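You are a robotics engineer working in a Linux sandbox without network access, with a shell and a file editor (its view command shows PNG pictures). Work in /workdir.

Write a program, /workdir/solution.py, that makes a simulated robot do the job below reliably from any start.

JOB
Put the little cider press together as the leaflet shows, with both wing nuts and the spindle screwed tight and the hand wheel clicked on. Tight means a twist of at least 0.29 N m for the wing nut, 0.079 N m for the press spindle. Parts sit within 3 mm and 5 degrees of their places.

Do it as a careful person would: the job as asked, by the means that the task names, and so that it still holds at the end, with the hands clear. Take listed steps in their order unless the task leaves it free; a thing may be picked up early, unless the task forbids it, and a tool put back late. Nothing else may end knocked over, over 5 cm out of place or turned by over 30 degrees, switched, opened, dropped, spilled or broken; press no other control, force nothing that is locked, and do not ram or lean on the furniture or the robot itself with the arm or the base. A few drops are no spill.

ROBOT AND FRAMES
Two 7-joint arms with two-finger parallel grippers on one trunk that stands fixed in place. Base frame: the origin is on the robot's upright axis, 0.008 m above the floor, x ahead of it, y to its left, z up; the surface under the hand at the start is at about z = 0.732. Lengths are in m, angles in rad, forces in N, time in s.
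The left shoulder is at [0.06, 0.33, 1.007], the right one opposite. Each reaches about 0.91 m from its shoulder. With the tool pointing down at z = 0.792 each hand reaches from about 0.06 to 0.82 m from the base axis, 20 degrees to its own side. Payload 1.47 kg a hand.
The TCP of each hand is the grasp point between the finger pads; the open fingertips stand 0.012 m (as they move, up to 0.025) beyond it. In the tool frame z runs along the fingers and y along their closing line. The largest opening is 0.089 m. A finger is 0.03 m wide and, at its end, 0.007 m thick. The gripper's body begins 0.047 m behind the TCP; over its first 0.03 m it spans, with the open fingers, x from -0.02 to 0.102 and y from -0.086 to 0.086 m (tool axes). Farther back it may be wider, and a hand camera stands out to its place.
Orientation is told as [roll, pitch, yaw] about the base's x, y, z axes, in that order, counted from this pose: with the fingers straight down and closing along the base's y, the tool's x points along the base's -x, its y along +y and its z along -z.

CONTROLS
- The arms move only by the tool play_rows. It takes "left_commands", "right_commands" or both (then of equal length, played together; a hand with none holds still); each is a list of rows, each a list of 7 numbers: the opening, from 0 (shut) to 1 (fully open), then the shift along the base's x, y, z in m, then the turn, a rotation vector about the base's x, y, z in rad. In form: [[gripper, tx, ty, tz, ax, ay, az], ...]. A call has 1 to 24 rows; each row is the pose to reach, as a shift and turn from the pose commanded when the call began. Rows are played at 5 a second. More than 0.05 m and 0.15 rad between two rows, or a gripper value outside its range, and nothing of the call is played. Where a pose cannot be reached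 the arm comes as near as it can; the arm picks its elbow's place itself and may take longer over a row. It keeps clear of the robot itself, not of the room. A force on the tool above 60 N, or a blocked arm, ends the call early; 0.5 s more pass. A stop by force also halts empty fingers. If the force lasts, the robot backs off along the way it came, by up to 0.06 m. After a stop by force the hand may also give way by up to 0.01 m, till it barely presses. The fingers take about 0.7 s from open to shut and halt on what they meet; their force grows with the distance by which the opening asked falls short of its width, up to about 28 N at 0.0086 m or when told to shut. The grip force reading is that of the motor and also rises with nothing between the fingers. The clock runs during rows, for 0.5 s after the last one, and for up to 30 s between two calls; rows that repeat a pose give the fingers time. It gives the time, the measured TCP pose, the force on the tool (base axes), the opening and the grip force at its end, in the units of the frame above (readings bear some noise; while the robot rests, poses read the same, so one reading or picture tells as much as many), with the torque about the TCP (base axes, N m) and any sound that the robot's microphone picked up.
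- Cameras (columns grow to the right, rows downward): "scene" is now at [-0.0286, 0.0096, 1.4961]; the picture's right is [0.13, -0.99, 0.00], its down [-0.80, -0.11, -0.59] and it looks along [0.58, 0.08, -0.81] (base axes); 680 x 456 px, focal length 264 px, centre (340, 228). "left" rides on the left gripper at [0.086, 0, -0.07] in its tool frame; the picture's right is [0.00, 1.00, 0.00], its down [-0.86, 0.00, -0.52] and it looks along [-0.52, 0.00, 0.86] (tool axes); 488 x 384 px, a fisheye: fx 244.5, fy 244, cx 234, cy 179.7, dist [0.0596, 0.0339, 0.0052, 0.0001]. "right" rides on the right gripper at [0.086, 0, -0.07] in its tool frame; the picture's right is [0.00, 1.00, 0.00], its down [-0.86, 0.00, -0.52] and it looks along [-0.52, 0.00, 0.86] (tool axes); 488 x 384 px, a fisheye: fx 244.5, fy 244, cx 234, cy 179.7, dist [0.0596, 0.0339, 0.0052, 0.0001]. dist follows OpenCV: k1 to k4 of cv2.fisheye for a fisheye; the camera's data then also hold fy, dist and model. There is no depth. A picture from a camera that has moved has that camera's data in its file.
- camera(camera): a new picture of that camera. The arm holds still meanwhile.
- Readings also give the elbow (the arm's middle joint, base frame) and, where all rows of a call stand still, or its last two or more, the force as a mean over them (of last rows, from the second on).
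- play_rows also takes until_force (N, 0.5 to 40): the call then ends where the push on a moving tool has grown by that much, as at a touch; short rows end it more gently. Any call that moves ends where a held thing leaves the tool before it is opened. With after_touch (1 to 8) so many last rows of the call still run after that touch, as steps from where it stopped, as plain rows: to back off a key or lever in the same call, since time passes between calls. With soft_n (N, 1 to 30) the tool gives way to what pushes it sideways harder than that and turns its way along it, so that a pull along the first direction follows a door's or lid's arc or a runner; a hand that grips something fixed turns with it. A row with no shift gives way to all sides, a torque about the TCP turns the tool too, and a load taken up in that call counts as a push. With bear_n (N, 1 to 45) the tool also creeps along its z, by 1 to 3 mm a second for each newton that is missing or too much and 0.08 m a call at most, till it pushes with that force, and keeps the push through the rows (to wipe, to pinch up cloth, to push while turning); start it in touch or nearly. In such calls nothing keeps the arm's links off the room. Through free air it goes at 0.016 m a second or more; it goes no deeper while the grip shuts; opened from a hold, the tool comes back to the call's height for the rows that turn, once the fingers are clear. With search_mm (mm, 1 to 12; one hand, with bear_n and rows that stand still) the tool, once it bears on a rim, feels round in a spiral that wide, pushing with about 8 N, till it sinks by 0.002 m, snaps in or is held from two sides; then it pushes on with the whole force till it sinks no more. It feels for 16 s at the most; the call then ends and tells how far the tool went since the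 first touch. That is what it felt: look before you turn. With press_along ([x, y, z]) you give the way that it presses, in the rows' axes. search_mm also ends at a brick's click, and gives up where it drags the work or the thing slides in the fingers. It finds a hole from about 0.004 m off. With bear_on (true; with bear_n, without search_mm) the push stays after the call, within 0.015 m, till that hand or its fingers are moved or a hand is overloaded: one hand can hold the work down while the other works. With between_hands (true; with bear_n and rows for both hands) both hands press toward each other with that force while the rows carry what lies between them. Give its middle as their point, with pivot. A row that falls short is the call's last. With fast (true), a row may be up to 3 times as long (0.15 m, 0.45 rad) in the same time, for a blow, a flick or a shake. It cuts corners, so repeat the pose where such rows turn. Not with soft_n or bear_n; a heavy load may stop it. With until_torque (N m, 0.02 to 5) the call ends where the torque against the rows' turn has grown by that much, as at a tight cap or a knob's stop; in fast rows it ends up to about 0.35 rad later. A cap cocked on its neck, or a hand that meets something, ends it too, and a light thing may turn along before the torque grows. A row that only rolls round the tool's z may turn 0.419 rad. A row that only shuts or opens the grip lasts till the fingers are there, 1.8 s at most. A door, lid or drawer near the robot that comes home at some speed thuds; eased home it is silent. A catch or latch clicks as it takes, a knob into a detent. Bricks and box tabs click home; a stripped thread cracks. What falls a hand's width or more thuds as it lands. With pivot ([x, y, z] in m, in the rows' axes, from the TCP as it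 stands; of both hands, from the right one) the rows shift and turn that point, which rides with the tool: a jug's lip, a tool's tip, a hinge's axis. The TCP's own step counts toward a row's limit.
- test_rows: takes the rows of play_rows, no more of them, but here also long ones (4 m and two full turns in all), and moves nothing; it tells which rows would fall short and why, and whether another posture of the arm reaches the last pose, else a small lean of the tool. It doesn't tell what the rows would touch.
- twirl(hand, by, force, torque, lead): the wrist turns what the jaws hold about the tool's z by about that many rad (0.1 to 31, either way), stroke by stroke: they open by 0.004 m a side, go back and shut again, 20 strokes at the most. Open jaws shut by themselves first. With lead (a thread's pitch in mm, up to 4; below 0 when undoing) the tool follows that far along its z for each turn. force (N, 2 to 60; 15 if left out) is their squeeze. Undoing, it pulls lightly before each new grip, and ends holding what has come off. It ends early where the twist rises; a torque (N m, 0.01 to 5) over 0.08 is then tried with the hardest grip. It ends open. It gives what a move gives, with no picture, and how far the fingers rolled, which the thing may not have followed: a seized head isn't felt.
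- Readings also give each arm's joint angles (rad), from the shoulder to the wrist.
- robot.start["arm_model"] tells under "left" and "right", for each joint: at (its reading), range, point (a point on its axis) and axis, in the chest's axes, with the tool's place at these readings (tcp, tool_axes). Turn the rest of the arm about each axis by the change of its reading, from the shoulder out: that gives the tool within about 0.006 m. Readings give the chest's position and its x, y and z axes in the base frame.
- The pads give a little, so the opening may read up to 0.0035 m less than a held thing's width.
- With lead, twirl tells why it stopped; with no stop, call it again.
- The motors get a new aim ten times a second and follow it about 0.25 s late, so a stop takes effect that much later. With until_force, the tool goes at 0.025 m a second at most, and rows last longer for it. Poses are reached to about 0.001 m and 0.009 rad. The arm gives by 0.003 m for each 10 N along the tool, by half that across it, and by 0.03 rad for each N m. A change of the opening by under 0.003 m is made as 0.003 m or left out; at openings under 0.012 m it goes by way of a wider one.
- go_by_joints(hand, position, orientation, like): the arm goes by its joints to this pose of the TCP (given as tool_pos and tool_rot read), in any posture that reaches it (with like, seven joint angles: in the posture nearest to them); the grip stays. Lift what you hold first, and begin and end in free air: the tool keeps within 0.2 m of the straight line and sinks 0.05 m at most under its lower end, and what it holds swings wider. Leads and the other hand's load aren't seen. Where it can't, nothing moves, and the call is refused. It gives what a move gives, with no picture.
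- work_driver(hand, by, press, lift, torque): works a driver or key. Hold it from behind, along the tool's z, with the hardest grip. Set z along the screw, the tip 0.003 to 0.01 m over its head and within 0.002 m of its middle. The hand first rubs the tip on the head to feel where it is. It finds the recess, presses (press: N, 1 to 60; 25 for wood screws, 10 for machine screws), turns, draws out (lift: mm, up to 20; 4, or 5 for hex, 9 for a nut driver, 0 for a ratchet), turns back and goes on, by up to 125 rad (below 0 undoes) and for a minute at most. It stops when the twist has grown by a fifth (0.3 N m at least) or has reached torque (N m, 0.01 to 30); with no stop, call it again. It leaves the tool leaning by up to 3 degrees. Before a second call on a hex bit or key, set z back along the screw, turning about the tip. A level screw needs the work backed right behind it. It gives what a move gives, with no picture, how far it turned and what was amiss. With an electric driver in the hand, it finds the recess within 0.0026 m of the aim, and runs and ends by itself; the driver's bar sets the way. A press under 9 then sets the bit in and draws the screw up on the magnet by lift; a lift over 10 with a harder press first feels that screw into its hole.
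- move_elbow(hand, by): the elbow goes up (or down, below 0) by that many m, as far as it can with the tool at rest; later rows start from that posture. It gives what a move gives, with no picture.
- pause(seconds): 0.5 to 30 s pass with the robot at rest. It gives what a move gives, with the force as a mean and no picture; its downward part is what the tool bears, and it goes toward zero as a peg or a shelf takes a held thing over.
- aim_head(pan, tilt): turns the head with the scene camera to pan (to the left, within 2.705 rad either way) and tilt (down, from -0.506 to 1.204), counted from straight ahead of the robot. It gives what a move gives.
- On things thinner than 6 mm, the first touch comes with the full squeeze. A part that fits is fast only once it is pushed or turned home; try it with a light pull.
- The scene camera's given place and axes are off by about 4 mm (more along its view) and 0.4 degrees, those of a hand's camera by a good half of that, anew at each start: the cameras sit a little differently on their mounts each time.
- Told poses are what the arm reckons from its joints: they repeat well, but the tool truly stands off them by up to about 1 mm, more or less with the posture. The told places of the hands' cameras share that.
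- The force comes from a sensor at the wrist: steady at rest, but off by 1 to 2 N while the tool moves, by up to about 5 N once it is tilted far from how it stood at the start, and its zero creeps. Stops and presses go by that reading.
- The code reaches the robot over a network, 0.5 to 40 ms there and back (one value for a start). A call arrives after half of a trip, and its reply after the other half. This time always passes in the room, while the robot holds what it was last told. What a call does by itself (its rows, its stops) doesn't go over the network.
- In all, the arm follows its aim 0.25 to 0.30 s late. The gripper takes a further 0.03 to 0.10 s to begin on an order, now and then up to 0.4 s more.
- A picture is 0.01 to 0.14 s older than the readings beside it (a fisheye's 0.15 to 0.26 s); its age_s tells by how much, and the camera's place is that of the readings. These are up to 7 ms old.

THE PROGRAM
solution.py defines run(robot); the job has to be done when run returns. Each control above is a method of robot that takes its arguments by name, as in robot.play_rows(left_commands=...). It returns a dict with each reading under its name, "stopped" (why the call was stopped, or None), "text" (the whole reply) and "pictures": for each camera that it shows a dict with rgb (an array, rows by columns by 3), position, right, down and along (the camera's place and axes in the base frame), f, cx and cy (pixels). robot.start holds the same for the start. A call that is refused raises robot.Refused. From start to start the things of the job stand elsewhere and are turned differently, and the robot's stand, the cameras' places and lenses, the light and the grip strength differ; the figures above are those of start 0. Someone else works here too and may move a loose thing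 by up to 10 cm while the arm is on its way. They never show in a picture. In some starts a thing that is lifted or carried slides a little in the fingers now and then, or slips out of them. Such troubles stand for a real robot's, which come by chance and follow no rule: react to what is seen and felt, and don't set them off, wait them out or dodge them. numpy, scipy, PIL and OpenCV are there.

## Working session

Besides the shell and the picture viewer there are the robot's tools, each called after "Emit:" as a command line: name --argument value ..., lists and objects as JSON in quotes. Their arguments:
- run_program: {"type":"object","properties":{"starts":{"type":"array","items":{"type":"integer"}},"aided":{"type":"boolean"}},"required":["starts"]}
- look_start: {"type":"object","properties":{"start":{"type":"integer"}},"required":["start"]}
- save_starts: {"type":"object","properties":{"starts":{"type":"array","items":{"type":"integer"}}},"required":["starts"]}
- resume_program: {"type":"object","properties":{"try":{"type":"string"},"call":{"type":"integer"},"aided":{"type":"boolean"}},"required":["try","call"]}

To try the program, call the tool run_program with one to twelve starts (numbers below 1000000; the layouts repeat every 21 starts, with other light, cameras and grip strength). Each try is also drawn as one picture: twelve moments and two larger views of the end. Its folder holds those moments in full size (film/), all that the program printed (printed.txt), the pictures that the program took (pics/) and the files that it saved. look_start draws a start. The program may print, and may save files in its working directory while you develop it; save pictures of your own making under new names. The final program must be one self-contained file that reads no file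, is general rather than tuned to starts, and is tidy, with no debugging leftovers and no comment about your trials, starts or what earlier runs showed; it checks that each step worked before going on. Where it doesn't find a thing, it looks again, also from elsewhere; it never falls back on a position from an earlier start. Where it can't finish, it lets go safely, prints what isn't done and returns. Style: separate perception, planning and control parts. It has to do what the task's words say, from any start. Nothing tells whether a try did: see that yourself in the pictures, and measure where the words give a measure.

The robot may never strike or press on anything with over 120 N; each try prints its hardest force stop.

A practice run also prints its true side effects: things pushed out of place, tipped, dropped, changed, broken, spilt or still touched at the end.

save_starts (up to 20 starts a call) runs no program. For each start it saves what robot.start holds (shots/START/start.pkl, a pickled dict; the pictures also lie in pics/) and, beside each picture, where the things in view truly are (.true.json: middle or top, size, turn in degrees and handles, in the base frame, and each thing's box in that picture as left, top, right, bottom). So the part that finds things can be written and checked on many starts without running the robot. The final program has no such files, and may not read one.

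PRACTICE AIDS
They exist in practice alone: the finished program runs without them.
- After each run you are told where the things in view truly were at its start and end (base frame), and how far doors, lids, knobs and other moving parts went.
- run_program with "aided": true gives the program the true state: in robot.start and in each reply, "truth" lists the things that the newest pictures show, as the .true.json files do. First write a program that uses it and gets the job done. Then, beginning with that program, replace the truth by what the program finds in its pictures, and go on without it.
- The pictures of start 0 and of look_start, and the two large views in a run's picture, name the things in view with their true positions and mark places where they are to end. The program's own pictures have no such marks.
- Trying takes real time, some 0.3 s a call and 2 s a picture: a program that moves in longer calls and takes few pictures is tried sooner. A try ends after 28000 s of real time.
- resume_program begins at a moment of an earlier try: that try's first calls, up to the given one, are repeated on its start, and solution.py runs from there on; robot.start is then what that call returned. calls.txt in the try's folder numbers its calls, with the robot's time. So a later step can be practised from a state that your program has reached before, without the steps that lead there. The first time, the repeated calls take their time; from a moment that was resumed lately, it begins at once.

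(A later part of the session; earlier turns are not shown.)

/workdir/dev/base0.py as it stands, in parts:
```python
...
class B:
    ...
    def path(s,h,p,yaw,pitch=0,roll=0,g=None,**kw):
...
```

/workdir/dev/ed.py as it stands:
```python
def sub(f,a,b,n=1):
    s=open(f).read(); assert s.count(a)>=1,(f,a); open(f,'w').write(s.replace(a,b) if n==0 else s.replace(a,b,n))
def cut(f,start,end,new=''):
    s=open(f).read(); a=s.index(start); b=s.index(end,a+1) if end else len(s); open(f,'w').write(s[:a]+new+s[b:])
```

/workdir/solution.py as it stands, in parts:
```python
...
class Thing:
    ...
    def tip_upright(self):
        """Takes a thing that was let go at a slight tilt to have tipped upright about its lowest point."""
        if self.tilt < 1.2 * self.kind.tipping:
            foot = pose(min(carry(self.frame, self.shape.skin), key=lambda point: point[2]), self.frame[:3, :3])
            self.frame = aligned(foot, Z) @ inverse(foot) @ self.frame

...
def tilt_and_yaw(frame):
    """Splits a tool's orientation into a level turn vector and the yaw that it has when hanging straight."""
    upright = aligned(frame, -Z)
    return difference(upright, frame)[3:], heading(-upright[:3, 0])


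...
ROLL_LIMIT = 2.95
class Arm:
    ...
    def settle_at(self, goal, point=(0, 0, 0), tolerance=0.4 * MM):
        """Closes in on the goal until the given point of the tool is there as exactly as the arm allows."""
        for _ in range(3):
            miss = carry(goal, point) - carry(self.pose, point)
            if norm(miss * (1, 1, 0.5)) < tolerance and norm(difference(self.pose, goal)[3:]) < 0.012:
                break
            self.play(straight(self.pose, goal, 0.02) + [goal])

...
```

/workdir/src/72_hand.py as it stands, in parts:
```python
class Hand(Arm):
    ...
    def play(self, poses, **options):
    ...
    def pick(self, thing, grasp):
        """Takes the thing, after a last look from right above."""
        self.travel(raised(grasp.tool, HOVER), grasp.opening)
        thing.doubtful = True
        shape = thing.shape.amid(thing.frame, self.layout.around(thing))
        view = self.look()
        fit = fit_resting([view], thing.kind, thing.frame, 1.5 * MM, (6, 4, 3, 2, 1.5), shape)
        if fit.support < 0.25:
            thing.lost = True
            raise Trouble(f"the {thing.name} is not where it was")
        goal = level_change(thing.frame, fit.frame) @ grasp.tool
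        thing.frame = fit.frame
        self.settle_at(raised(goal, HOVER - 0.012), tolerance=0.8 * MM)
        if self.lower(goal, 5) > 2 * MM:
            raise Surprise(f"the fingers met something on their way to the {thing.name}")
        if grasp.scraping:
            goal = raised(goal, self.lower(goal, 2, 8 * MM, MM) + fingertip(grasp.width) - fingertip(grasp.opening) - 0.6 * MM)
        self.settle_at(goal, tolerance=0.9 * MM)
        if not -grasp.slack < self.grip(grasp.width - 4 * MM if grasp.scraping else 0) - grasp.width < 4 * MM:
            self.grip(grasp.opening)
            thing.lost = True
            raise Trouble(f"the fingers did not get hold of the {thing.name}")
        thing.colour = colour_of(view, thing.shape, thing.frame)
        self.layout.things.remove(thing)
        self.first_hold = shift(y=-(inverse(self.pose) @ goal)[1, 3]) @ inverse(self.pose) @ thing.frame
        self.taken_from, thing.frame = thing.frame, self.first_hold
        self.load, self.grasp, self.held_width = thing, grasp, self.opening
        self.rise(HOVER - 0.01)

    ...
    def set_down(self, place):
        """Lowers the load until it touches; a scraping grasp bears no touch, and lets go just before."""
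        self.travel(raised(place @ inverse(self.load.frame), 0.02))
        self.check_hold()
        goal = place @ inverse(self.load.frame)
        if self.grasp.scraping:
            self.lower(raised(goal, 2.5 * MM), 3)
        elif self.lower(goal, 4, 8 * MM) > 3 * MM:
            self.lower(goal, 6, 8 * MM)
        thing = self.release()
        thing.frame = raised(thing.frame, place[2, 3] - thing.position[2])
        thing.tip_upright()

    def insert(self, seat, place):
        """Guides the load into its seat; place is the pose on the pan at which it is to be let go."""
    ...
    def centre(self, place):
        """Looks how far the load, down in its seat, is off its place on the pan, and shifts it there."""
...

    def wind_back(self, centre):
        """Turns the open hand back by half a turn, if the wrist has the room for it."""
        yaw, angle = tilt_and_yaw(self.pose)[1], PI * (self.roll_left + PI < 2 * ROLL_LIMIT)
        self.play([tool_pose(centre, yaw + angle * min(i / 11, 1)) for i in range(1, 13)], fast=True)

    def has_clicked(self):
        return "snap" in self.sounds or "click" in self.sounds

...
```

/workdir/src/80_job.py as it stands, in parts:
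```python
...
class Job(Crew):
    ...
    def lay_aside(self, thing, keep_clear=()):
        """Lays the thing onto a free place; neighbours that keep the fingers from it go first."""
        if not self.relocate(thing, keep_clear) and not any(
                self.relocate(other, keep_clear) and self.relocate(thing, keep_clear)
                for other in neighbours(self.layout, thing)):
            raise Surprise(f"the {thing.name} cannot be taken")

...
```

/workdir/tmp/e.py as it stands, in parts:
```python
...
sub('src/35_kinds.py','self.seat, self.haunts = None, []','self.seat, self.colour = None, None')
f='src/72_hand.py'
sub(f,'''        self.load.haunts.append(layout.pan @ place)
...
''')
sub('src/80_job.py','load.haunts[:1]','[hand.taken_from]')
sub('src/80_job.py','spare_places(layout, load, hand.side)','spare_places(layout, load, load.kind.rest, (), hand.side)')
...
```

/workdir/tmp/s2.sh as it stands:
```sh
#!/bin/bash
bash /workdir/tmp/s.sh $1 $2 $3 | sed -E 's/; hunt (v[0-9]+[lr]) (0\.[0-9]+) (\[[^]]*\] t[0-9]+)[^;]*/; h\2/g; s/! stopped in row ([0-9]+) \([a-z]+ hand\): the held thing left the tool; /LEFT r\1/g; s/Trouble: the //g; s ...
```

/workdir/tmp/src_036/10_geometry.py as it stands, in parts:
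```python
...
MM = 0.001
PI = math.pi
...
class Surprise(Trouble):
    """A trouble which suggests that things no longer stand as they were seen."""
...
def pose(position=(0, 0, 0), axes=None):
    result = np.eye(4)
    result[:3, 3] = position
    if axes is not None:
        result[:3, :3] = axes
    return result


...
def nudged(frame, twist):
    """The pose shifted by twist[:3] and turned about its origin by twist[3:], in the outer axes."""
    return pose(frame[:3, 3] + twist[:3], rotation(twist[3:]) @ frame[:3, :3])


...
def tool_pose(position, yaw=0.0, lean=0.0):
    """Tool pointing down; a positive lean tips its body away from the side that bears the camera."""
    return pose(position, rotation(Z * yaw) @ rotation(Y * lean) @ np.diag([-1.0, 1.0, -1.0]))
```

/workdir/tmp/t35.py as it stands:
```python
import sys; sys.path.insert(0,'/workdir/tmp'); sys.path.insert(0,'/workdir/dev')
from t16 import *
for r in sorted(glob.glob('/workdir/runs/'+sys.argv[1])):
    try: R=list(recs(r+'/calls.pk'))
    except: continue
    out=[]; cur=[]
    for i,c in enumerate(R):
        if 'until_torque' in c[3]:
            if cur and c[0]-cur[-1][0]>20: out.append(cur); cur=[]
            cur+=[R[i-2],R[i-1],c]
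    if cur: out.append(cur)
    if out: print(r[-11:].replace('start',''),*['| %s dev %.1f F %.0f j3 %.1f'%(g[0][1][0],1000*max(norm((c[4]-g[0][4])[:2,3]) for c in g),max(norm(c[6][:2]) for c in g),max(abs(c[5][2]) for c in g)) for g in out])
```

```bash
cd /workdir && python3 - <<'E'
import sys; sys.path.insert(0,'dev')
from ed import *
cut('src/72_hand.py','    def wind_back(self, centre):','    def has_clicked','''    def wind_back(self, centre):
        """Turns the open hand back by half a turn, if the wrist has the room for it, and centres it anew."""
        change = np.array([0, 0, centre[2] - self.pose[2, 3], 0, 0, PI * (self.roll_left + PI < 2 * ROLL_LIMIT)])
        self.play([nudged(self.pose, change * min(row / 11, 1)) for row in range(1, 13)], fast=True)
        self.settle_at(tool_pose(centre, tilt_and_yaw(self.pose)[1]), tolerance=MM)

''')
sub('src/72_hand.py','''        thing.tip_upright()
''','''        thing.tip_upright()
        thing.lost = abs(self.held_width - self.grasp.width) > 4 * MM
''')
sub('src/80_job.py','''            raise Surprise(f"the {thing.name} cannot be taken")''','''            thing.lost = True
            raise Surprise(f"the {thing.name} cannot be taken")''')
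E
cat src/10_geometry.py | sed -n 1,148p | grep -n "def \|^[A-Z]" ; python3 dev/build.py dev/dbg.py && python3 -c "import ast;ast.parse(open('solution.py').read())"; cat tmp/s.sh
```

```text
3:Sections: geometry, models of the parts, perception, planning, control, and the job itself.
4:Lengths are in m and angles in rad; a pose is a 4 x 4 matrix in the robot's base frame.
18:MM = 0.001
19:PI = math.pi
20:X, Y, Z = np.eye(3)
21:SAME = np.eye(4)
40:def norm(v):
44:def unit(v):
49:def wrap(angle, period=2 * PI):
53:def rotation(vector):
63:def rotation_vector(matrix):
67:def pose(position=(0, 0, 0), axes=None):
75:def rigid(frame):
80:def shift(x=0.0, y=0.0, z=0.0):
84:def turn(axis, angle):
88:def flat(position, yaw=0.0):
93:def inverse(frame):
97:def carry(frame, points):
101:def moved(frame, offset):
105:def raised(frame, height):
109:def nudged(frame, twist):
114:def difference(start, end):
119:def level_change(start, end):
125:def heading(vector):
129:def bearing(angle):
133:def angle_between(a, b):
137:def aligned(frame, direction):
144:def tool_pose(position, yaw=0.0, lean=0.0):
#!/bin/bash
# compact story of a run: s.sh RUN [from-call] [to-call]
awk -v a=${2:-0} -v b=${3:-99999} '/^==/{n=substr($2,2)+0} n>=a && n<=b' /workdir/runs/$1/printed.txt | grep "^==\|Trouble\|DROP\|hunt\|set down\|twists\|shut\|FAILED\|fit_closely\| ! " | sed -E 's/ t=[0-9]+ real=.*//; s/ +/ /g; s/\. / /g; s/\.\]/]/g; s/\[ /[/g; s/ d \[.*//; s/ F \[.*\]//; s/fit_closely [a-z]+ (v[0-9]+[lr])( v[0-9]+[lr])*/close \1/; s/ n [0-9]+ at//; s/the commanded pose.*//; s/(S-?[0-9] )+/S.. /g; s/(hunt) [a-z]+/\1/' | awk '/^==/{printf "\n%s", $0; next} {printf ";%s", $0} END{print ""}'
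```

Emit:
run_program --starts '[114,115,116,117,118,119,120,121,122,123,124,125]' --aided true

```text
start 114: the program ran to its end; ended at 1998 s after 984 calls; force stops 0; side effects: none; picture: runs/041_start114/film.png
truly, at the start (base frame, m): press pan middle [0.607, 0.048, 0.838], turned -85.0 degrees; oak stave middle [0.674, 0.478, 0.792], turned -91.0 degrees; oak stave middle [0.73, 0.478, 0.792], turned -91.0 degrees; oak stave middle [0.673, 0.436, 0.792], turned -91.0 degrees; oak stave middle [0.729, 0.436, 0.792], turned -91.0 degrees; oak stave middle [0.673, 0.394, 0.792], turned -91.0 degrees; oak stave middle [0.729, 0.394, 0.792], turned -91.0 degrees; oak stave middle [0.672, 0.352, 0.792], turned -91.0 degrees; oak stave middle [0.728, 0.352, 0.792], turned -91.0 degrees; oak stave middle [0.671, 0.31, 0.792], turned -91.0 degrees; oak stave middle [0.727, 0.31, 0.792], turned -91.0 degrees; oak stave middle [0.671, 0.268, 0.792], turned -91.0 degrees; oak stave middle [0.727, 0.268, 0.792], turned -91.0 degrees; drain plate middle [0.362, 0.476, 0.742], turned -66.0 degrees; basket hoop middle [0.469, 0.292, 0.742], turned -179.0 degrees; press ram middle [0.644, -0.147, 0.791], turned -83.0 degrees
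truly, at the end (base frame, m): press pan middle [0.499, 0.015, 0.838], turned -85.0 degrees; oak stave middle [0.553, 0.066, 0.812], turned -130.0 degrees; oak stave middle [0.575, 0.004, 0.812], turned -10.0 degrees; oak stave middle [0.46, 0.058, 0.812], turned 139.0 degrees; oak stave middle [0.448, -0.007, 0.812], turned -160.0 degrees; oak stave middle [0.533, -0.046, 0.812], turned -71.0 degrees; oak stave middle [0.572, 0.038, 0.812], turned -160.0 degrees; oak stave middle [0.522, 0.08, 0.812], turned -100.0 degrees; oak stave middle [0.561, -0.027, 0.812], turned -40.0 degrees; oak stave middle [0.488, 0.078, 0.812], turned -70.0 degrees; oak stave middle [0.468, -0.035, 0.812], turned -130.0 degrees; oak stave middle [0.499, -0.049, 0.812], turned -100.0 degrees; oak stave middle [0.445, 0.027, 0.812], turned -10.0 degrees; basket hoop middle [0.509, 0.015, 0.854], turned 169.0 degrees; press ram middle [0.51, 0.016, 0.827], turned -78.0 degrees; press crossbar middle [0.51, 0.015, 0.921], turned 95.0 degrees
clicking the wheel on t=1976 real=2368
   #977 lower 3N left -0.4 dxy [0.5 0.4] F [-0.5 -0.1 -0.1]
   #980 r ! heard: snap
The cider press is put together.
FINAL [] 12 hoop [  0.9  -1.5 122. ] 0 ram [-0.  -0.5 95. ] 0 crossbar [  1.   -0.5 189. ] 0
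..........................................................................................................................................................................................................................................................................................................................................................................................................................................................................................................................................................................................................................................................................................................................................................................................................................................................................................................................................................................................................................................................................................................................................................................................................................................................................................................................................................................................................................................................................................................................................................................................................................................................................................................................................................................................................................................................................................................................................................................................................................................................................................................................................................................................................................................................................................................................................

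start 115: the program ran to its end; ended at 1778 s after 858 calls; force stops 0; side effects: none; picture: runs/041_start115/film.png
truly, at the start (base frame, m): press pan middle [0.585, 0.089, 0.842], turned -93.0 degrees; oak stave middle [0.673, 0.478, 0.796], turned -93.0 degrees; oak stave middle [0.729, 0.475, 0.796], turned -93.0 degrees; oak stave middle [0.671, 0.436, 0.796], turned -93.0 degrees; oak stave middle [0.727, 0.433, 0.796], turned -93.0 degrees; oak stave middle [0.669, 0.394, 0.796], turned -93.0 degrees; oak stave middle [0.725, 0.391, 0.796], turned -93.0 degrees; oak stave middle [0.667, 0.352, 0.796], turned -93.0 degrees; oak stave middle [0.723, 0.349, 0.796], turned -93.0 degrees; oak stave middle [0.665, 0.31, 0.796], turned -93.0 degrees; oak stave middle [0.721, 0.307, 0.796], turned -93.0 degrees; oak stave middle [0.663, 0.268, 0.796], turned -93.0 degrees; oak stave middle [0.719, 0.265, 0.796], turned -93.0 degrees; drain plate middle [0.544, 0.519, 0.746], turned 159.0 degrees; basket hoop middle [0.532, 0.324, 0.746], turned -90.0 degrees; press ram middle [0.378, -0.192, 0.795], turned 63.0 degrees
truly, at the end (base frame, m): press pan middle [0.495, 0.016, 0.842], turned -89.0 degrees; oak stave middle [0.552, 0.063, 0.816], turned -134.0 degrees; oak stave middle [0.571, 0.0, 0.816], turned 166.0 degrees; oak stave middle [0.459, 0.062, 0.816], turned 136.0 degrees; oak stave middle [0.443, -0.002, 0.816], turned -164.0 degrees; oak stave middle [0.525, -0.047, 0.816], turned -74.0 degrees; oak stave middle [0.57, 0.034, 0.816], turned -164.0 degrees; oak stave middle [0.49, -0.048, 0.816], turned -104.0 degrees; oak stave middle [0.443, 0.032, 0.816], turned -14.0 degrees; oak stave middle [0.489, 0.08,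 0.816], turned -74.0 degrees; oak stave middle [0.46, -0.03, 0.816], turned -134.0 degrees; oak stave middle [0.523, 0.08, 0.816], turned -104.0 degrees; oak stave middle [0.554, -0.03, 0.816], turned -44.0 degrees; drain plate middle [0.508, 0.016, 0.776], turned 160.0 degrees; basket hoop middle [0.507, 0.016, 0.858], turned -104.0 degrees; press ram middle [0.507, 0.016, 0.831], turned 64.0 degrees
= #850 clicking the wheel on t=1757 real=2231
   #852 lower 3N left -0.8 dxy [ 0.5 -0.2] F [0.5 1.5 1. ]
   #854 r ! heard: snap
The cider press is put together.
FINAL [] 12 plate [ 0.2  1.5 40. ] 0 hoop [  0.2   0.5 122. ] 0 ram [ 0.2  0.5 95. ] 0
.................................................................................................................................................................................................................................................................................................................................................................................................................................................................................................................................................................................................................................................................................................................................................................................................................................................................................................................................................................................................................................................................................................................................................................................................................................................................................................................................................................................................................................................................................................................................................................................................................................................................................................................................................................................................................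.........................................................................................................................................................................................................................................................................................................................................................................................................................................................................................................................

start 116: the program ran to its end; ended at 2126 s after 1043 calls; force stops 0; side effects: none; picture: runs/041_start116/film.png
truly, at the start (base frame, m): press pan middle [0.672, 0.052, 0.856], turned -91.0 degrees; oak stave middle [0.64, 0.467, 0.81], turned -74.0 degrees; oak stave middle [0.694, 0.482, 0.81], turned -74.0 degrees; oak stave middle [0.651, 0.426, 0.81], turned -74.0 degrees; oak stave middle [0.705, 0.442, 0.81], turned -74.0 degrees; oak stave middle [0.663, 0.386, 0.81], turned -74.0 degrees; oak stave middle [0.717, 0.401, 0.81], turned -74.0 degrees; oak stave middle [0.675, 0.346, 0.81], turned -74.0 degrees; oak stave middle [0.728, 0.361, 0.81], turned -74.0 degrees; oak stave middle [0.686, 0.305, 0.81], turned -74.0 degrees; oak stave middle [0.74, 0.321, 0.81], turned -74.0 degrees; oak stave middle [0.698, 0.265, 0.81], turned -74.0 degrees; oak stave middle [0.751, 0.28, 0.81], turned -74.0 degrees; drain plate middle [0.478, 0.49, 0.76], turned -110.0 degrees; basket hoop middle [0.492, 0.288, 0.76], turned -8.0 degrees; press ram middle [0.677, -0.172, 0.809], turned -84.0 degrees
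truly, at the end (base frame, m): press pan middle [0.455, 0.046, 0.856], turned -91.0 degrees; oak stave middle [0.45, 0.109, 0.83], turned -76.0 degrees; oak stave middle [0.419, 0.0, 0.83], turned -136.0 degrees; oak stave middle [0.484, 0.108, 0.83], turned -106.0 degrees; oak stave middle [0.512, -0.002, 0.83], turned -46.0 degrees; oak stave middle [0.448, -0.018, 0.83], turned -106.0 degrees; oak stave middle [0.403, 0.063, 0.83], turned -16.0 degrees; oak stave middle [0.482, -0.018, 0.83], turned -76.0 degrees; oak stave middle [0.53, 0.061, 0.83], turned 14.0 degrees; oak stave middle [0.42, 0.092, 0.83], turned -46.0 degrees; oak stave middle [0.402, 0.029, 0.83], turned -166.0 degrees; oak stave middle [0.513, 0.091, 0.83], turned -136.0 degrees; oak stave middle [0.53, 0.027, 0.83], turned -16.0 degrees; basket hoop middle [0.466, 0.045, 0.872], turned 7.0 degrees; press ram middle [0.465, 0.044, 0.845], turned -85.0 degrees; press crossbar middle [0.467, 0.046, 0.939], turned -91.0 degrees
king the wheel on t=2111 real=2477
   #1039 lower 3N left -1.4 dxy [ 0.5 -0.1] F [-0.3 -0.6  0.8]
   #1040 r ! heard: snap
The cider press is put together.
FINAL [] 12 hoop [  0.8  -0.5 122. ] 0 ram [ 1.8 -1.5 95. ] 0 crossbar [ -0.2   0.5 189. ] 0
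..........................................................................................................................................................................................................................................................................................................................................................................................................................................................................................................................................................................................................................................................................................................................................................................................................................................................................................................................................................................................................................................................................................................................................................................................................................................................................................................................................................................................................................................................................................................................................................................................................................................................................................................................................................................................................................................................................................................................................................................................................................................................................................................................................................................................................................................................................................................................................

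start 117: the program ran to its end; ended at 2057 s after 1023 calls; force stops 0; side effects: none; picture: runs/041_start117/film.png
truly, at the start (base frame, m): press pan middle [0.683, 0.095, 0.842], turned -83.0 degrees; oak stave middle [0.688, 0.487, 0.796], turned -81.0 degrees; oak stave middle [0.743, 0.495, 0.796], turned -81.0 degrees; oak stave middle [0.695, 0.445, 0.796], turned -81.0 degrees; oak stave middle [0.75, 0.454, 0.796], turned -81.0 degrees; oak stave middle [0.701, 0.404, 0.796], turned -81.0 degrees; oak stave middle [0.757, 0.413, 0.796], turned -81.0 degrees; oak stave middle [0.708, 0.362, 0.796], turned -81.0 degrees; oak stave middle [0.763, 0.371, 0.796], turned -81.0 degrees; oak stave middle [0.715, 0.321, 0.796], turned -81.0 degrees; oak stave middle [0.77, 0.33, 0.796], turned -81.0 degrees; oak stave middle [0.721, 0.279, 0.796], turned -81.0 degrees; oak stave middle [0.777, 0.288, 0.796], turned -81.0 degrees; drain plate middle [0.475, 0.541, 0.746], turned -10.0 degrees; basket hoop middle [0.557, 0.365, 0.747], turned -78.0 degrees; press ram middle [0.715, -0.108, 0.795], turned -76.0 degrees
truly, at the end (base frame, m): press pan middle [0.453, 0.059, 0.842], turned -86.0 degrees; oak stave middle [0.452, -0.006, 0.816], turned -101.0 degrees; oak stave middle [0.4, 0.072, 0.816], turned -11.0 degrees; oak stave middle [0.443, 0.122, 0.816], turned -71.0 degrees; oak stave middle [0.421, 0.009, 0.816], turned -131.0 degrees; oak stave middle [0.477, 0.124, 0.816], turned -101.0 degrees; oak stave middle [0.514, 0.016, 0.816], turned -41.0 degrees; oak stave middle [0.486, -0.003, 0.816], turned 109.0 degrees; oak stave middle [0.526, 0.081, 0.816], turned -161.0 degrees; oak stave middle [0.415, 0.103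, 0.816], turned -41.0 degrees; oak stave middle [0.402, 0.038, 0.816], turned -161.0 degrees; oak stave middle [0.507, 0.109, 0.816], turned -131.0 degrees; oak stave middle [0.529, 0.047, 0.816], turned 169.0 degrees; basket hoop middle [0.464, 0.059, 0.859], turned -86.0 degrees; press ram middle [0.463, 0.058, 0.831], turned -73.0 degrees; press crossbar middle [0.464, 0.06, 0.925], turned -86.0 degrees
016 clicking the wheel on t=2038 real=2449
   #1018 lower 3N left -1.0 dxy [0.3 0.1] F [ 0.5  1.2 -0.7]
   #1020 r ! heard: snap
The cider press is put together.
FINAL [] 12 plate [-0.2  0.5 40. ] 0 hoop [  0.8  -0.5 123. ] 0 ram [ 1.7 -1.6 95. ] 0
............................................................................................................................................................................................................................................................................................................................................................................................................................................................................................................................................................................................................................................................................................................................................................................................................................................................................................................................................................................................................................................................................................................................................................................................................................................................................................................................................................................................................................................................................................................................................................................................................................................................................................................................................................................................................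..............................................................................................................................................................................................................................................................................................................................................................................................................................................................................................................................

start 118: the program ran to its end; ended at 1900 s after 928 calls; force stops 0; side effects: none; picture: runs/041_start118/film.png
truly, at the start (base frame, m): press pan middle [0.615, 0.051, 0.852], turned 107.0 degrees; oak stave middle [0.647, 0.486, 0.806], turned -73.0 degrees; oak stave middle [0.7, 0.501, 0.806], turned -73.0 degrees; oak stave middle [0.659, 0.445, 0.806], turned -73.0 degrees; oak stave middle [0.712, 0.461, 0.806], turned -73.0 degrees; oak stave middle [0.671, 0.405, 0.806], turned -73.0 degrees; oak stave middle [0.724, 0.421, 0.806], turned -73.0 degrees; oak stave middle [0.683, 0.365, 0.806], turned -73.0 degrees; oak stave middle [0.736, 0.381, 0.806], turned -73.0 degrees; oak stave middle [0.694, 0.325, 0.806], turned -73.0 degrees; oak stave middle [0.748, 0.34, 0.806], turned -73.0 degrees; oak stave middle [0.706, 0.284, 0.806], turned -73.0 degrees; oak stave middle [0.76, 0.3, 0.806], turned -73.0 degrees; drain plate middle [0.392, 0.418, 0.756], turned -145.0 degrees; basket hoop middle [0.556, 0.278, 0.757], turned -79.0 degrees; press ram middle [0.717, -0.149, 0.805], turned -76.0 degrees
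truly, at the end (base frame, m): press pan middle [0.522, 0.047, 0.852], turned 112.0 degrees; oak stave middle [0.473, 0.095, 0.826], turned -53.0 degrees; oak stave middle [0.486, -0.018, 0.826], turned -113.0 degrees; oak stave middle [0.504, 0.108, 0.826], turned -83.0 degrees; oak stave middle [0.573, 0.017, 0.826], turned -24.0 degrees; oak stave middle [0.52, -0.023, 0.826], turned -83.0 degrees; oak stave middle [0.446, 0.035, 0.826], turned 7.0 degrees; oak stave middle [0.552, -0.01, 0.826], turned -54.0 degrees; oak stave middle [0.564, 0.082, 0.826], turned -143.0 degrees; oak stave middle [0.451, 0.068, 0.826], turned 157.0 degrees; oak stave middle [0.459, 0.004, 0.826], turned -143.0 degrees; oak stave middle [0.538, 0.103, 0.826], turned -113.0 degrees; oak stave middle [0.578, 0.051, 0.826], turned -173.0 degrees; basket hoop middle [0.512, 0.042, 0.869], turned -71.0 degrees; press ram middle [0.511, 0.043, 0.841], turned -84.0 degrees; press crossbar middle [0.512, 0.042, 0.935], turned -67.0 degrees
921 clicking the wheel on t=1881 real=2348
   #923 lower 3N left -1.1 dxy [-0.6 -0. ] F [-0.2  0.4  0.7]
   #925 r ! heard: snap
The cider press is put together.
FINAL [] 12 plate [ 0.4  0.2 40. ] 0 hoop [ -0.9  -0.4 123. ] 0 ram [ 0.4  0.2 95. ] 0
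..........................................................................................................................................................................................................................................................................................................................................................................................................................................................................................................................................................................................................................................................................................................................................................................................................................................................................................................................................................................................................................................................................................................................................................................................................................................................................................................................................................................................................................................................................................................................................................................................................................................................................................................................................................................................................................................................................................................................................................................................................................................................................................................................................................................................................................................................................................................................................

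start 119: the program ran to its end; ended at 2090 s after 1030 calls; force stops 0; side effects: none; picture: runs/041_start119/film.png
truly, at the start (base frame, m): press pan middle [0.64, 0.038, 0.839], turned -83.0 degrees; oak stave middle [0.634, 0.447, 0.793], turned -68.0 degrees; oak stave middle [0.685, 0.468, 0.793], turned -68.0 degrees; oak stave middle [0.649, 0.408, 0.793], turned -68.0 degrees; oak stave middle [0.701, 0.429, 0.793], turned -68.0 degrees; oak stave middle [0.665, 0.369, 0.793], turned -68.0 degrees; oak stave middle [0.717, 0.39, 0.793], turned -68.0 degrees; oak stave middle [0.681, 0.33, 0.793], turned -68.0 degrees; oak stave middle [0.733, 0.351, 0.793], turned -68.0 degrees; oak stave middle [0.696, 0.291, 0.793], turned -68.0 degrees; oak stave middle [0.748, 0.312, 0.793], turned -68.0 degrees; oak stave middle [0.712, 0.252, 0.793], turned -68.0 degrees; oak stave middle [0.764, 0.273, 0.793], turned -68.0 degrees; drain plate middle [0.361, 0.414, 0.743], turned 94.0 degrees; basket hoop middle [0.493, 0.27, 0.744], turned 105.0 degrees; press ram middle [0.781, -0.159, 0.792], turned -4.0 degrees
truly, at the end (base frame, m): press pan middle [0.492, 0.015, 0.839], turned -83.0 degrees; oak stave middle [0.479, 0.078, 0.813], turned -69.0 degrees; oak stave middle [0.545, 0.068, 0.813], turned -129.0 degrees; oak stave middle [0.513, 0.081, 0.813], turned -99.0 degrees; oak stave middle [0.462, -0.035, 0.813], turned -128.0 degrees; oak stave middle [0.494, -0.049, 0.813], turned -98.0 degrees; oak stave middle [0.439, 0.026, 0.813], turned -8.0 degrees; oak stave middle [0.528, -0.045, 0.813], turned -68.0 degrees; oak stave middle [0.565, 0.041, 0.813], turned 21.0 degrees; oak stave middle [0.452, 0.058, 0.813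], turned -38.0 degrees; oak stave middle [0.443, -0.008, 0.813], turned 22.0 degrees; oak stave middle [0.556, -0.024, 0.813], turned -38.0 degrees; oak stave middle [0.569, 0.007, 0.813], turned -8.0 degrees; drain plate middle [0.505, 0.016, 0.773], turned 101.0 degrees; basket hoop middle [0.503, 0.017, 0.856], turned 96.0 degrees; press ram middle [0.503, 0.017, 0.828], turned -28.0 degrees
 wheel on t=2067 real=2450
   #1023 lower 3N left -0.7 dxy [ 0.1 -0.5] F [ 0.1 -0.1  0.3]
   #1026 r ! heard: snap
The cider press is put together.
FINAL [(9, 65.2, 180)] 12 plate [ 0.6  1.5 40. ] 0 hoop [ -0.6  -0.3 123. ] 0 ram [-0.6 -0.3 95. ] 0
........................................................................................................................................................................................................................................................................................................................................................................................................................................................................................................................................................................................................................................................................................................................................................................................................................................................................................................................................................................................................................................................................................................................................................................................................................................................................................................................................................................................................................................................................................................................................................................................................................................................................................................................................................................................................................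..................................................................................................................................................................................................................................................................................................................................................................................................................................................................................................................

start 120: the program ran to its end; ended at 1890 s after 897 calls; force stops 0; side effects: none; picture: runs/041_start120/film.png
truly, at the start (base frame, m): press pan middle [0.593, -0.01, 0.845], turned -92.0 degrees; oak stave middle [0.689, 0.394, 0.799], turned -88.0 degrees; oak stave middle [0.745, 0.396, 0.799], turned -88.0 degrees; oak stave middle [0.691, 0.352, 0.799], turned -88.0 degrees; oak stave middle [0.747, 0.354, 0.799], turned -88.0 degrees; oak stave middle [0.693, 0.31, 0.799], turned -88.0 degrees; oak stave middle [0.749, 0.312, 0.799], turned -88.0 degrees; oak stave middle [0.694, 0.268, 0.799], turned -88.0 degrees; oak stave middle [0.75, 0.27, 0.799], turned -88.0 degrees; oak stave middle [0.696, 0.226, 0.799], turned -88.0 degrees; oak stave middle [0.752, 0.228, 0.799], turned -88.0 degrees; oak stave middle [0.697, 0.184, 0.799], turned -88.0 degrees; oak stave middle [0.753, 0.186, 0.799], turned -88.0 degrees; drain plate middle [0.471, 0.425, 0.749], turned 73.0 degrees; basket hoop middle [0.546, 0.224, 0.749], turned -92.0 degrees; press ram middle [0.659, -0.215, 0.798], turned -96.0 degrees
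truly, at the end (base frame, m): press pan middle [0.499, -0.016, 0.845], turned -93.0 degrees; oak stave middle [0.531, 0.046, 0.819], turned -108.0 degrees; oak stave middle [0.555, -0.065, 0.819], turned -48.0 degrees; oak stave middle [0.498, 0.048, 0.819], turned -78.0 degrees; oak stave middle [0.462, -0.061, 0.819], turned -138.0 degrees; oak stave middle [0.491, -0.079, 0.819], turned -108.0 degrees; oak stave middle [0.448, 0.005, 0.819], turned -18.0 degrees; oak stave middle [0.525, -0.08, 0.819], turned -78.0 degrees; oak stave middle [0.575, -0.003, 0.819], turned -168.0 degrees; oak stave middle [0.467, 0.033, 0.819], turned -47.0 degrees; oak stave middle [0.446, -0.03, 0.819], turned -168.0 degrees; oak stave middle [0.56, 0.027, 0.819], turned -138.0 degrees; oak stave middle [0.573, -0.036, 0.819], turned -18.0 degrees; drain plate middle [0.511, -0.016, 0.779], turned 21.0 degrees; basket hoop middle [0.511, -0.016, 0.861], turned -81.0 degrees; press ram middle [0.51, -0.015, 0.834], turned -89.0 degrees
l on t=1862 real=2332
   #887 elbow r 0.18
   #889 lower 3N left -1.1 dxy [-0.2 -0.1] F [-0.1  0.   0.5]
   #892 r ! heard: snap
The cider press is put together.
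FINAL [] 12 plate [-0.6  0.5 40. ] 0 hoop [ -0.6   0.5 122. ] 0 ram [-1.6 -0.6 95. ] 0
..........................................................................................................................................................................................................................................................................................................................................................................................................................................................................................................................................................................................................................................................................................................................................................................................................................................................................................................................................................................................................................................................................................................................................................................................................................................................................................................................................................................................................................................................................................................................................................................................................................................................................................................................................................................................................................................................................................................................................................................................................................................................................................................................................................................................................................................................................................................................................

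start 121: the program ran to its end; ended at 3768 s after 1826 calls; force stops 0; side effects: none; picture: runs/041_start121/film.png
truly, at the start (base frame, m): press pan middle [0.568, 0.155, 0.848], turned -88.0 degrees; oak stave middle [0.663, 0.545, 0.802], turned -81.0 degrees; oak stave middle [0.718, 0.553, 0.802], turned -81.0 degrees; oak stave middle [0.669, 0.503, 0.802], turned -81.0 degrees; oak stave middle [0.725, 0.512, 0.802], turned -81.0 degrees; oak stave middle [0.676, 0.462, 0.802], turned -81.0 degrees; oak stave middle [0.731, 0.471, 0.802], turned -81.0 degrees; oak stave middle [0.683, 0.42, 0.802], turned -81.0 degrees; oak stave middle [0.738, 0.429, 0.802], turned -81.0 degrees; oak stave middle [0.689, 0.379, 0.802], turned -81.0 degrees; oak stave middle [0.745, 0.388, 0.802], turned -81.0 degrees; oak stave middle [0.696, 0.337, 0.802], turned -81.0 degrees; oak stave middle [0.751, 0.346, 0.802], turned -81.0 degrees; drain plate middle [0.539, 0.604, 0.752], turned -154.0 degrees; basket hoop middle [0.471, 0.426, 0.752], turned 101.0 degrees; press ram middle [0.625, -0.041, 0.801], turned -88.0 degrees
truly, at the end (base frame, m): press pan middle [0.43, 0.077, 0.848], turned -88.0 degrees; oak stave middle [0.486, 0.126, 0.822], turned -133.0 degrees; oak stave middle [0.506, 0.063, 0.822], turned -13.0 degrees; oak stave middle [0.461, 0.015, 0.822], turned -73.0 degrees; oak stave middle [0.504, 0.097, 0.822], turned -163.0 degrees; oak stave middle [0.456, 0.142, 0.822], turned -103.0 degrees; oak stave middle [0.49, 0.033, 0.822], turned -43.0 degrees; oak stave middle [0.422, 0.14, 0.822], turned -73.0 degrees; oak stave middle [0.396, 0.03, 0.822], turned -133.0 degrees; oak stave middle [0.427, 0.013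, 0.822], turned -103.0 degrees; oak stave middle [0.377, 0.092, 0.822], turned -13.0 degrees; oak stave middle [0.393, 0.123, 0.822], turned -43.0 degrees; oak stave middle [0.378, 0.058, 0.822], turned -163.0 degrees; basket hoop middle [0.442, 0.077, 0.864], turned 100.0 degrees; press ram middle [0.441, 0.077, 0.837], turned -81.0 degrees; press crossbar middle [0.441, 0.078, 0.931], turned 92.0 degrees
1.8  0.2]
   #1824 set down at [478.5 326.9 774.4]
Not done: mounting the spindle; screwing the spindle tight; mounting the wheel; clicking the wheel on.
FINAL [] 12 hoop [  0.4   0.5 122. ] 0 ram [ 0.4 -0.5 95. ] 0 crossbar [ -0.6  -0.5 189. ] 180
............................................................................................................................................................................................................................................................................................................................................................................................................................................................................................................................................................................................................................................................................................................................................................................................................................................................................................................................................................................................................................................................................................................................................................................................................................................................................................................................................................................................................................................................................................................................................................................................................................................................................................................................................................................................................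..............................................................................................................................................................................................................................................................................................................................................................................................................................................................................................................................

start 122: the program ran to its end; ended at 1898 s after 908 calls; force stops 0; side effects: none; picture: runs/041_start122/film.png
truly, at the start (base frame, m): press pan middle [0.626, 0.012, 0.853], turned -90.0 degrees; oak stave middle [0.709, 0.439, 0.807], turned -93.0 degrees; oak stave middle [0.765, 0.435, 0.807], turned -93.0 degrees; oak stave middle [0.707, 0.397, 0.807], turned -93.0 degrees; oak stave middle [0.763, 0.393, 0.807], turned -93.0 degrees; oak stave middle [0.704, 0.355, 0.807], turned -93.0 degrees; oak stave middle [0.76, 0.351, 0.807], turned -93.0 degrees; oak stave middle [0.702, 0.313, 0.807], turned -93.0 degrees; oak stave middle [0.758, 0.31, 0.807], turned -93.0 degrees; oak stave middle [0.699, 0.271, 0.807], turned -93.0 degrees; oak stave middle [0.755, 0.268, 0.807], turned -93.0 degrees; oak stave middle [0.697, 0.229, 0.807], turned -93.0 degrees; oak stave middle [0.753, 0.226, 0.807], turned -93.0 degrees; drain plate middle [0.508, 0.428, 0.757], turned 150.0 degrees; basket hoop middle [0.532, 0.246, 0.758], turned -93.0 degrees; press ram middle [0.616, -0.191, 0.806], turned 95.0 degrees
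truly, at the end (base frame, m): press pan middle [0.498, 0.018, 0.853], turned -90.0 degrees; oak stave middle [0.556, 0.064, 0.827], turned -135.0 degrees; oak stave middle [0.574, 0.001, 0.827], turned -15.0 degrees; oak stave middle [0.463, 0.065, 0.827], turned 135.0 degrees; oak stave middle [0.446, 0.001, 0.827], turned 15.0 degrees; oak stave middle [0.493, -0.045, 0.827], turned -105.0 degrees; oak stave middle [0.446, 0.035, 0.827], turned -15.0 degrees; oak stave middle [0.493, 0.082, 0.827], turned -75.0 degrees; oak stave middle [0.463, -0.028, 0.827], turned -135.0 degrees; oak stave middle [0.527, 0.081, 0.827], turned -105.0 degrees; oak stave middle [0.557, -0.028, 0.827], turned -44.0 degrees; oak stave middle [0.527, -0.045, 0.827], turned 105.0 degrees; oak stave middle [0.574, 0.036, 0.827], turned 15.0 degrees; basket hoop middle [0.51, 0.018, 0.87], turned -107.0 degrees; press ram middle [0.51, 0.018, 0.842], turned 95.0 degrees; press crossbar middle [0.51, 0.017, 0.936], turned -90.0 degrees
clicking the wheel on t=1875 real=2397
   #901 lower 3N left -1.0 dxy [0.5 0.3] F [ 0.3 -1.1  0.5]
   #904 r ! heard: snap
The cider press is put together.
FINAL [] 12 hoop [  0.    0.5 123. ] 0 ram [ 0.   0.5 95. ] 0 crossbar [  1.    0.5 189. ] 0
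..........................................................................................................................................................................................................................................................................................................................................................................................................................................................................................................................................................................................................................................................................................................................................................................................................................................................................................................................................................................................................................................................................................................................................................................................................................................................................................................................................................................................................................................................................................................................................................................................................................................................................................................................................................................................................................................................................................................................................................................................................................................................................................................................................................................................................................................................................................................................................

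start 123: the program ran to its end; ended at 2093 s after 1001 calls; force stops 0; side effects: none; picture: runs/041_start123/film.png
truly, at the start (base frame, m): press pan middle [0.621, 0.151, 0.844], turned -81.0 degrees; oak stave middle [0.635, 0.586, 0.798], turned -77.0 degrees; oak stave middle [0.69, 0.599, 0.798], turned -77.0 degrees; oak stave middle [0.645, 0.545, 0.798], turned -77.0 degrees; oak stave middle [0.699, 0.558, 0.798], turned -77.0 degrees; oak stave middle [0.654, 0.504, 0.798], turned -77.0 degrees; oak stave middle [0.709, 0.517, 0.798], turned -77.0 degrees; oak stave middle [0.663, 0.463, 0.798], turned -77.0 degrees; oak stave middle [0.718, 0.476, 0.798], turned -77.0 degrees; oak stave middle [0.673, 0.422, 0.798], turned -77.0 degrees; oak stave middle [0.727, 0.435, 0.798], turned -77.0 degrees; oak stave middle [0.682, 0.381, 0.798], turned -77.0 degrees; oak stave middle [0.737, 0.394, 0.798], turned -77.0 degrees; drain plate middle [0.437, 0.594, 0.748], turned 107.0 degrees; basket hoop middle [0.527, 0.407, 0.748], turned -70.0 degrees; press ram middle [0.777, -0.037, 0.797], turned -71.0 degrees
truly, at the end (base frame, m): press pan middle [0.431, 0.082, 0.844], turned -81.0 degrees; oak stave middle [0.481, 0.137, 0.818], turned -126.0 degrees; oak stave middle [0.508, 0.076, 0.818], turned -5.0 degrees; oak stave middle [0.47, 0.024, 0.818], turned -67.0 degrees; oak stave middle [0.503, 0.11, 0.818], turned -156.0 degrees; oak stave middle [0.449, 0.15, 0.818], turned -96.0 degrees; oak stave middle [0.496, 0.045, 0.818], turned -36.0 degrees; oak stave middle [0.416, 0.144, 0.818], turned -66.0 degrees; oak stave middle [0.404, 0.031, 0.818], turned -126.0 degrees; oak stave middle [0.436, 0.018, 0.818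], turned -96.0 degrees; oak stave middle [0.377, 0.091, 0.818], turned -7.0 degrees; oak stave middle [0.39, 0.122, 0.818], turned 144.0 degrees; oak stave middle [0.382, 0.057, 0.818], turned -156.0 degrees; drain plate middle [0.443, 0.085, 0.778], turned 70.0 degrees; basket hoop middle [0.442, 0.083, 0.86], turned -75.0 degrees; press ram middle [0.443, 0.084, 0.833], turned -93.0 degrees
eel on t=2075 real=2440
   #995 elbow r 0.01
   #997 lower 3N left -1.1 dxy [ 0. -0.] F [-0.6  0.   0.7]
   #998 r ! heard: snap
The cider press is put together.
FINAL [] 12 plate [-1.1  0.8 40. ] 0 hoop [  0.7  -0.5 122. ] 0 ram [-0.1  0.7 95. ] 0
..........................................................................................................................................................................................................................................................................................................................................................................................................................................................................................................................................................................................................................................................................................................................................................................................................................................................................................................................................................................................................................................................................................................................................................................................................................................................................................................................................................................................................................................................................................................................................................................................................................................................................................................................................................................................................................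................................................................................................................................................................................................................................................................................................................................................................................................................................................................................................................

start 124: the program ran to its end; ended at 1904 s after 932 calls; force stops 0; side effects: none; picture: runs/041_start124/film.png
truly, at the start (base frame, m): press pan middle [0.611, 0.021, 0.845], turned -90.0 degrees; oak stave middle [0.713, 0.437, 0.799], turned -95.0 degrees; oak stave middle [0.768, 0.432, 0.799], turned -95.0 degrees; oak stave middle [0.709, 0.396, 0.799], turned -95.0 degrees; oak stave middle [0.764, 0.39, 0.799], turned -95.0 degrees; oak stave middle [0.705, 0.354, 0.799], turned -95.0 degrees; oak stave middle [0.76, 0.349, 0.799], turned -95.0 degrees; oak stave middle [0.701, 0.312, 0.799], turned -95.0 degrees; oak stave middle [0.756, 0.307, 0.799], turned -95.0 degrees; oak stave middle [0.697, 0.27, 0.799], turned -95.0 degrees; oak stave middle [0.753, 0.265, 0.799], turned -95.0 degrees; oak stave middle [0.693, 0.228, 0.799], turned -95.0 degrees; oak stave middle [0.749, 0.223, 0.799], turned -95.0 degrees; drain plate middle [0.463, 0.441, 0.749], turned -169.0 degrees; basket hoop middle [0.478, 0.25, 0.75], turned -86.0 degrees; press ram middle [0.604, -0.195, 0.798], turned -94.0 degrees
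truly, at the end (base frame, m): press pan middle [0.486, 0.014, 0.845], turned -100.0 degrees; oak stave middle [0.551, 0.049, 0.819], turned -145.0 degrees; oak stave middle [0.557, -0.016, 0.819], turned 155.0 degrees; oak stave middle [0.459, 0.065, 0.819], turned 125.0 degrees; oak stave middle [0.431, 0.006, 0.819], turned -175.0 degrees; oak stave middle [0.503, -0.054, 0.819], turned 95.0 degrees; oak stave middle [0.563, 0.017, 0.819], turned 5.0 degrees; oak stave middle [0.469, -0.048, 0.819], turned -115.0 degrees; oak stave middle [0.437, 0.04, 0.819], turned -25.0 degrees; oak stave middle [0.491, 0.077, 0.819], turned -85.0 degrees; oak stave middle [0.443, -0.026, 0.819], turned -145.0 degrees; oak stave middle [0.525, 0.071, 0.819], turned -115.0 degrees; oak stave middle [0.535, -0.042, 0.819], turned -55.0 degrees; basket hoop middle [0.497, 0.012, 0.862], turned -111.0 degrees; press ram middle [0.496, 0.012, 0.834], turned -103.0 degrees; press crossbar middle [0.497, 0.012, 0.928], turned -101.0 degrees
922 clicking the wheel on t=1878 real=2477
   #924 lower 3N left -0.9 dxy [-0.1  0.3] F [ 0.5 -0.5  0.7]
   #928 r ! heard: snap
The cider press is put together.
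FINAL [] 12 plate [-0.1  0.7 40. ] 0 hoop [  0.1  -0.3 123. ] 0 ram [ 0.2 -1.3 95. ] 0
..........................................................................................................................................................................................................................................................................................................................................................................................................................................................................................................................................................................................................................................................................................................................................................................................................................................................................................................................................................................................................................................................................................................................................................................................................................................................................................................................................................................................................................................................................................................................................................................................................................................................................................................................................................................................................................................................................................................................................................................................................................................................................................................................................................................................................................................................................................................................................

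start 125: the program ran to its end; ended at 1985 s after 1000 calls; force stops 0; side effects: none; picture: runs/041_start125/film.png
truly, at the start (base frame, m): press pan middle [0.605, 0.03, 0.839], turned -92.0 degrees; oak stave middle [0.689, 0.452, 0.793], turned -91.0 degrees; oak stave middle [0.745, 0.451, 0.793], turned -91.0 degrees; oak stave middle [0.689, 0.41, 0.793], turned -91.0 degrees; oak stave middle [0.745, 0.409, 0.793], turned -91.0 degrees; oak stave middle [0.688, 0.368, 0.793], turned -91.0 degrees; oak stave middle [0.744, 0.367, 0.793], turned -91.0 degrees; oak stave middle [0.688, 0.326, 0.793], turned -91.0 degrees; oak stave middle [0.744, 0.325, 0.793], turned -91.0 degrees; oak stave middle [0.687, 0.284, 0.793], turned -91.0 degrees; oak stave middle [0.743, 0.283, 0.793], turned -91.0 degrees; oak stave middle [0.686, 0.242, 0.793], turned -91.0 degrees; oak stave middle [0.742, 0.241, 0.793], turned -91.0 degrees; drain plate middle [0.529, 0.518, 0.743], turned 40.0 degrees; basket hoop middle [0.524, 0.273, 0.743], turned -81.0 degrees; press ram middle [0.629, -0.184, 0.792], turned -76.0 degrees
truly, at the end (base frame, m): press pan middle [0.497, 0.012, 0.839], turned -93.0 degrees; oak stave middle [0.558, 0.055, 0.813], turned -139.0 degrees; oak stave middle [0.571, -0.009, 0.813], turned -18.0 degrees; oak stave middle [0.465, 0.06, 0.813], turned 132.0 degrees; oak stave middle [0.444, -0.002, 0.813], turned -168.0 degrees; oak stave middle [0.489, -0.052, 0.813], turned -108.0 degrees; oak stave middle [0.446, 0.032, 0.813], turned -18.0 degrees; oak stave middle [0.495, 0.075, 0.813], turned -78.0 degrees; oak stave middle [0.46, -0.033, 0.813], turned -138.0 degrees; oak stave middle [0.529, 0.073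, 0.813], turned -108.0 degrees; oak stave middle [0.553, -0.038, 0.813], turned -49.0 degrees; oak stave middle [0.523, -0.053, 0.813], turned -78.0 degrees; oak stave middle [0.574, 0.025, 0.813], turned -169.0 degrees; drain plate middle [0.509, 0.011, 0.773], turned 38.0 degrees; basket hoop middle [0.508, 0.012, 0.855], turned -68.0 degrees; press ram middle [0.509, 0.011, 0.828], turned -79.0 degrees
]
== #994 clicking the wheel on t=1970 real=2456
   #996 lower 3N left 0.0 dxy [0.3 0.3] F [0.  0.3 1.1]
   #997 r ! heard: snap
The cider press is put together.
FINAL [] 12 plate [ 0.4  0.5 40. ] 0 hoop [ -0.6  -0.5 122. ] 0 ram [ 0.4  0.5 95. ] 0
.............................................................................................................................................................................................................................................................................................................................................................................................................................................................................................................................................................................................................................................................................................................................................................................................................................................................................................................................................................................................................................................................................................................................................................................................................................................................................................................................................................................................................................................................................................................................................................................................................................................................................................................................................................................................................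.............................................................................................................................................................................................................................................................................................................................................................................................................................................................................................................................
```

```bash
cd /workdir && cp -r src tmp/src_041; for r in runs/041_*; do echo "$r: $(grep Trouble $r/printed.txt | sed 's/Trouble: the //' | sort | uniq -c | tr -s ' ' | tr '\n' ';')"; done; python3 tmp/t35.py '041*'; grep -n "^==" runs/041_start121/printed.txt | sed -n 15,26p
```

```text
runs/041_start114: 
runs/041_start115: 
runs/041_start116:  1 stave has turned in the fingers.;
runs/041_start117: 
runs/041_start118: 
runs/041_start119:  1 stave has turned in the fingers.;
runs/041_start120:  1 hoop has slipped out of the fingers.; 1 ram is not where it was.;
runs/041_start121:  2 beam has slipped out of the fingers.; 1 hoop is not where it was.; 1 spindle cannot be taken.; 3 spindle does not go in.; 6 spindle does not sit in its place.;
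runs/041_start122:  1 plate is not where it was.;
runs/041_start123:  1 beam is not where it was.; 1 wheel has slipped out of the fingers.;
runs/041_start124: 
runs/041_start125:  1 stave has slipped out of the fingers.;
41_114 | r dev 1.1 F 2 j3 0.2 | r dev 1.0 F 1 j3 0.5 | r dev 2.1 F 5 j3 0.5
41_115 | r dev 1.2 F 2 j3 0.3 | r dev 1.1 F 2 j3 0.4 | r dev 1.6 F 4 j3 0.4
41_116 | r dev 0.7 F 3 j3 0.3 | r dev 1.2 F 2 j3 0.3 | r dev 1.8 F 8 j3 0.6
41_117 | r dev 0.7 F 1 j3 0.4 | r dev 1.0 F 3 j3 0.5 | r dev 2.2 F 7 j3 0.4
41_118 | r dev 1.1 F 1 j3 0.5 | r dev 1.2 F 1 j3 0.3 | r dev 2.1 F 3 j3 0.8
41_119 | r dev 0.9 F 1 j3 0.2 | r dev 1.1 F 2 j3 0.5 | r dev 0.8 F 4 j3 0.4
41_120 | r dev 0.6 F 2 j3 0.3 | r dev 1.7 F 2 j3 0.5 | r dev 1.7 F 6 j3 0.3
41_121 | r dev 1.3 F 3 j3 0.4 | r dev 0.7 F 3 j3 0.4
41_122 | r dev 1.1 F 2 j3 0.3 | r dev 0.7 F 1 j3 0.3 | r dev 1.3 F 4 j3 0.5
41_123 | r dev 1.0 F 1 j3 0.4 | r dev 1.3 F 1 j3 0.4 | r dev 2.4 F 4 j3 0.4
41_124 | r dev 0.7 F 2 j3 0.3 | r dev 1.5 F 2 j3 0.4 | r dev 2.3 F 5 j3 0.3
41_125 | r dev 0.8 F 1 j3 0.3 | r dev 1.1 F 2 j3 0.6 | r dev 1.0 F 3 j3 0.4
170:== #401 mounting the stave t=774 real=768
181:== #423 mounting the hoop t=822 real=806
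185:== #433 mounting the hoop t=843 real=820
198:== #469 mounting the ram t=915 real=882
215:== #509 mounting the beam t=987 real=941
222:== #522 mounting the beam t=1012 real=958
232:== #548 mounting the beam t=1065 real=1004
245:== #590 mounting the nut t=1149 real=1087
257:== #627 screwing the nut tight t=1218 real=1142
266:== #704 mounting the nut t=1399 real=1514
287:== #780 screwing the nut tight t=1546 real=1630
296:== #862 mounting the spindle t=1736 real=2042
```

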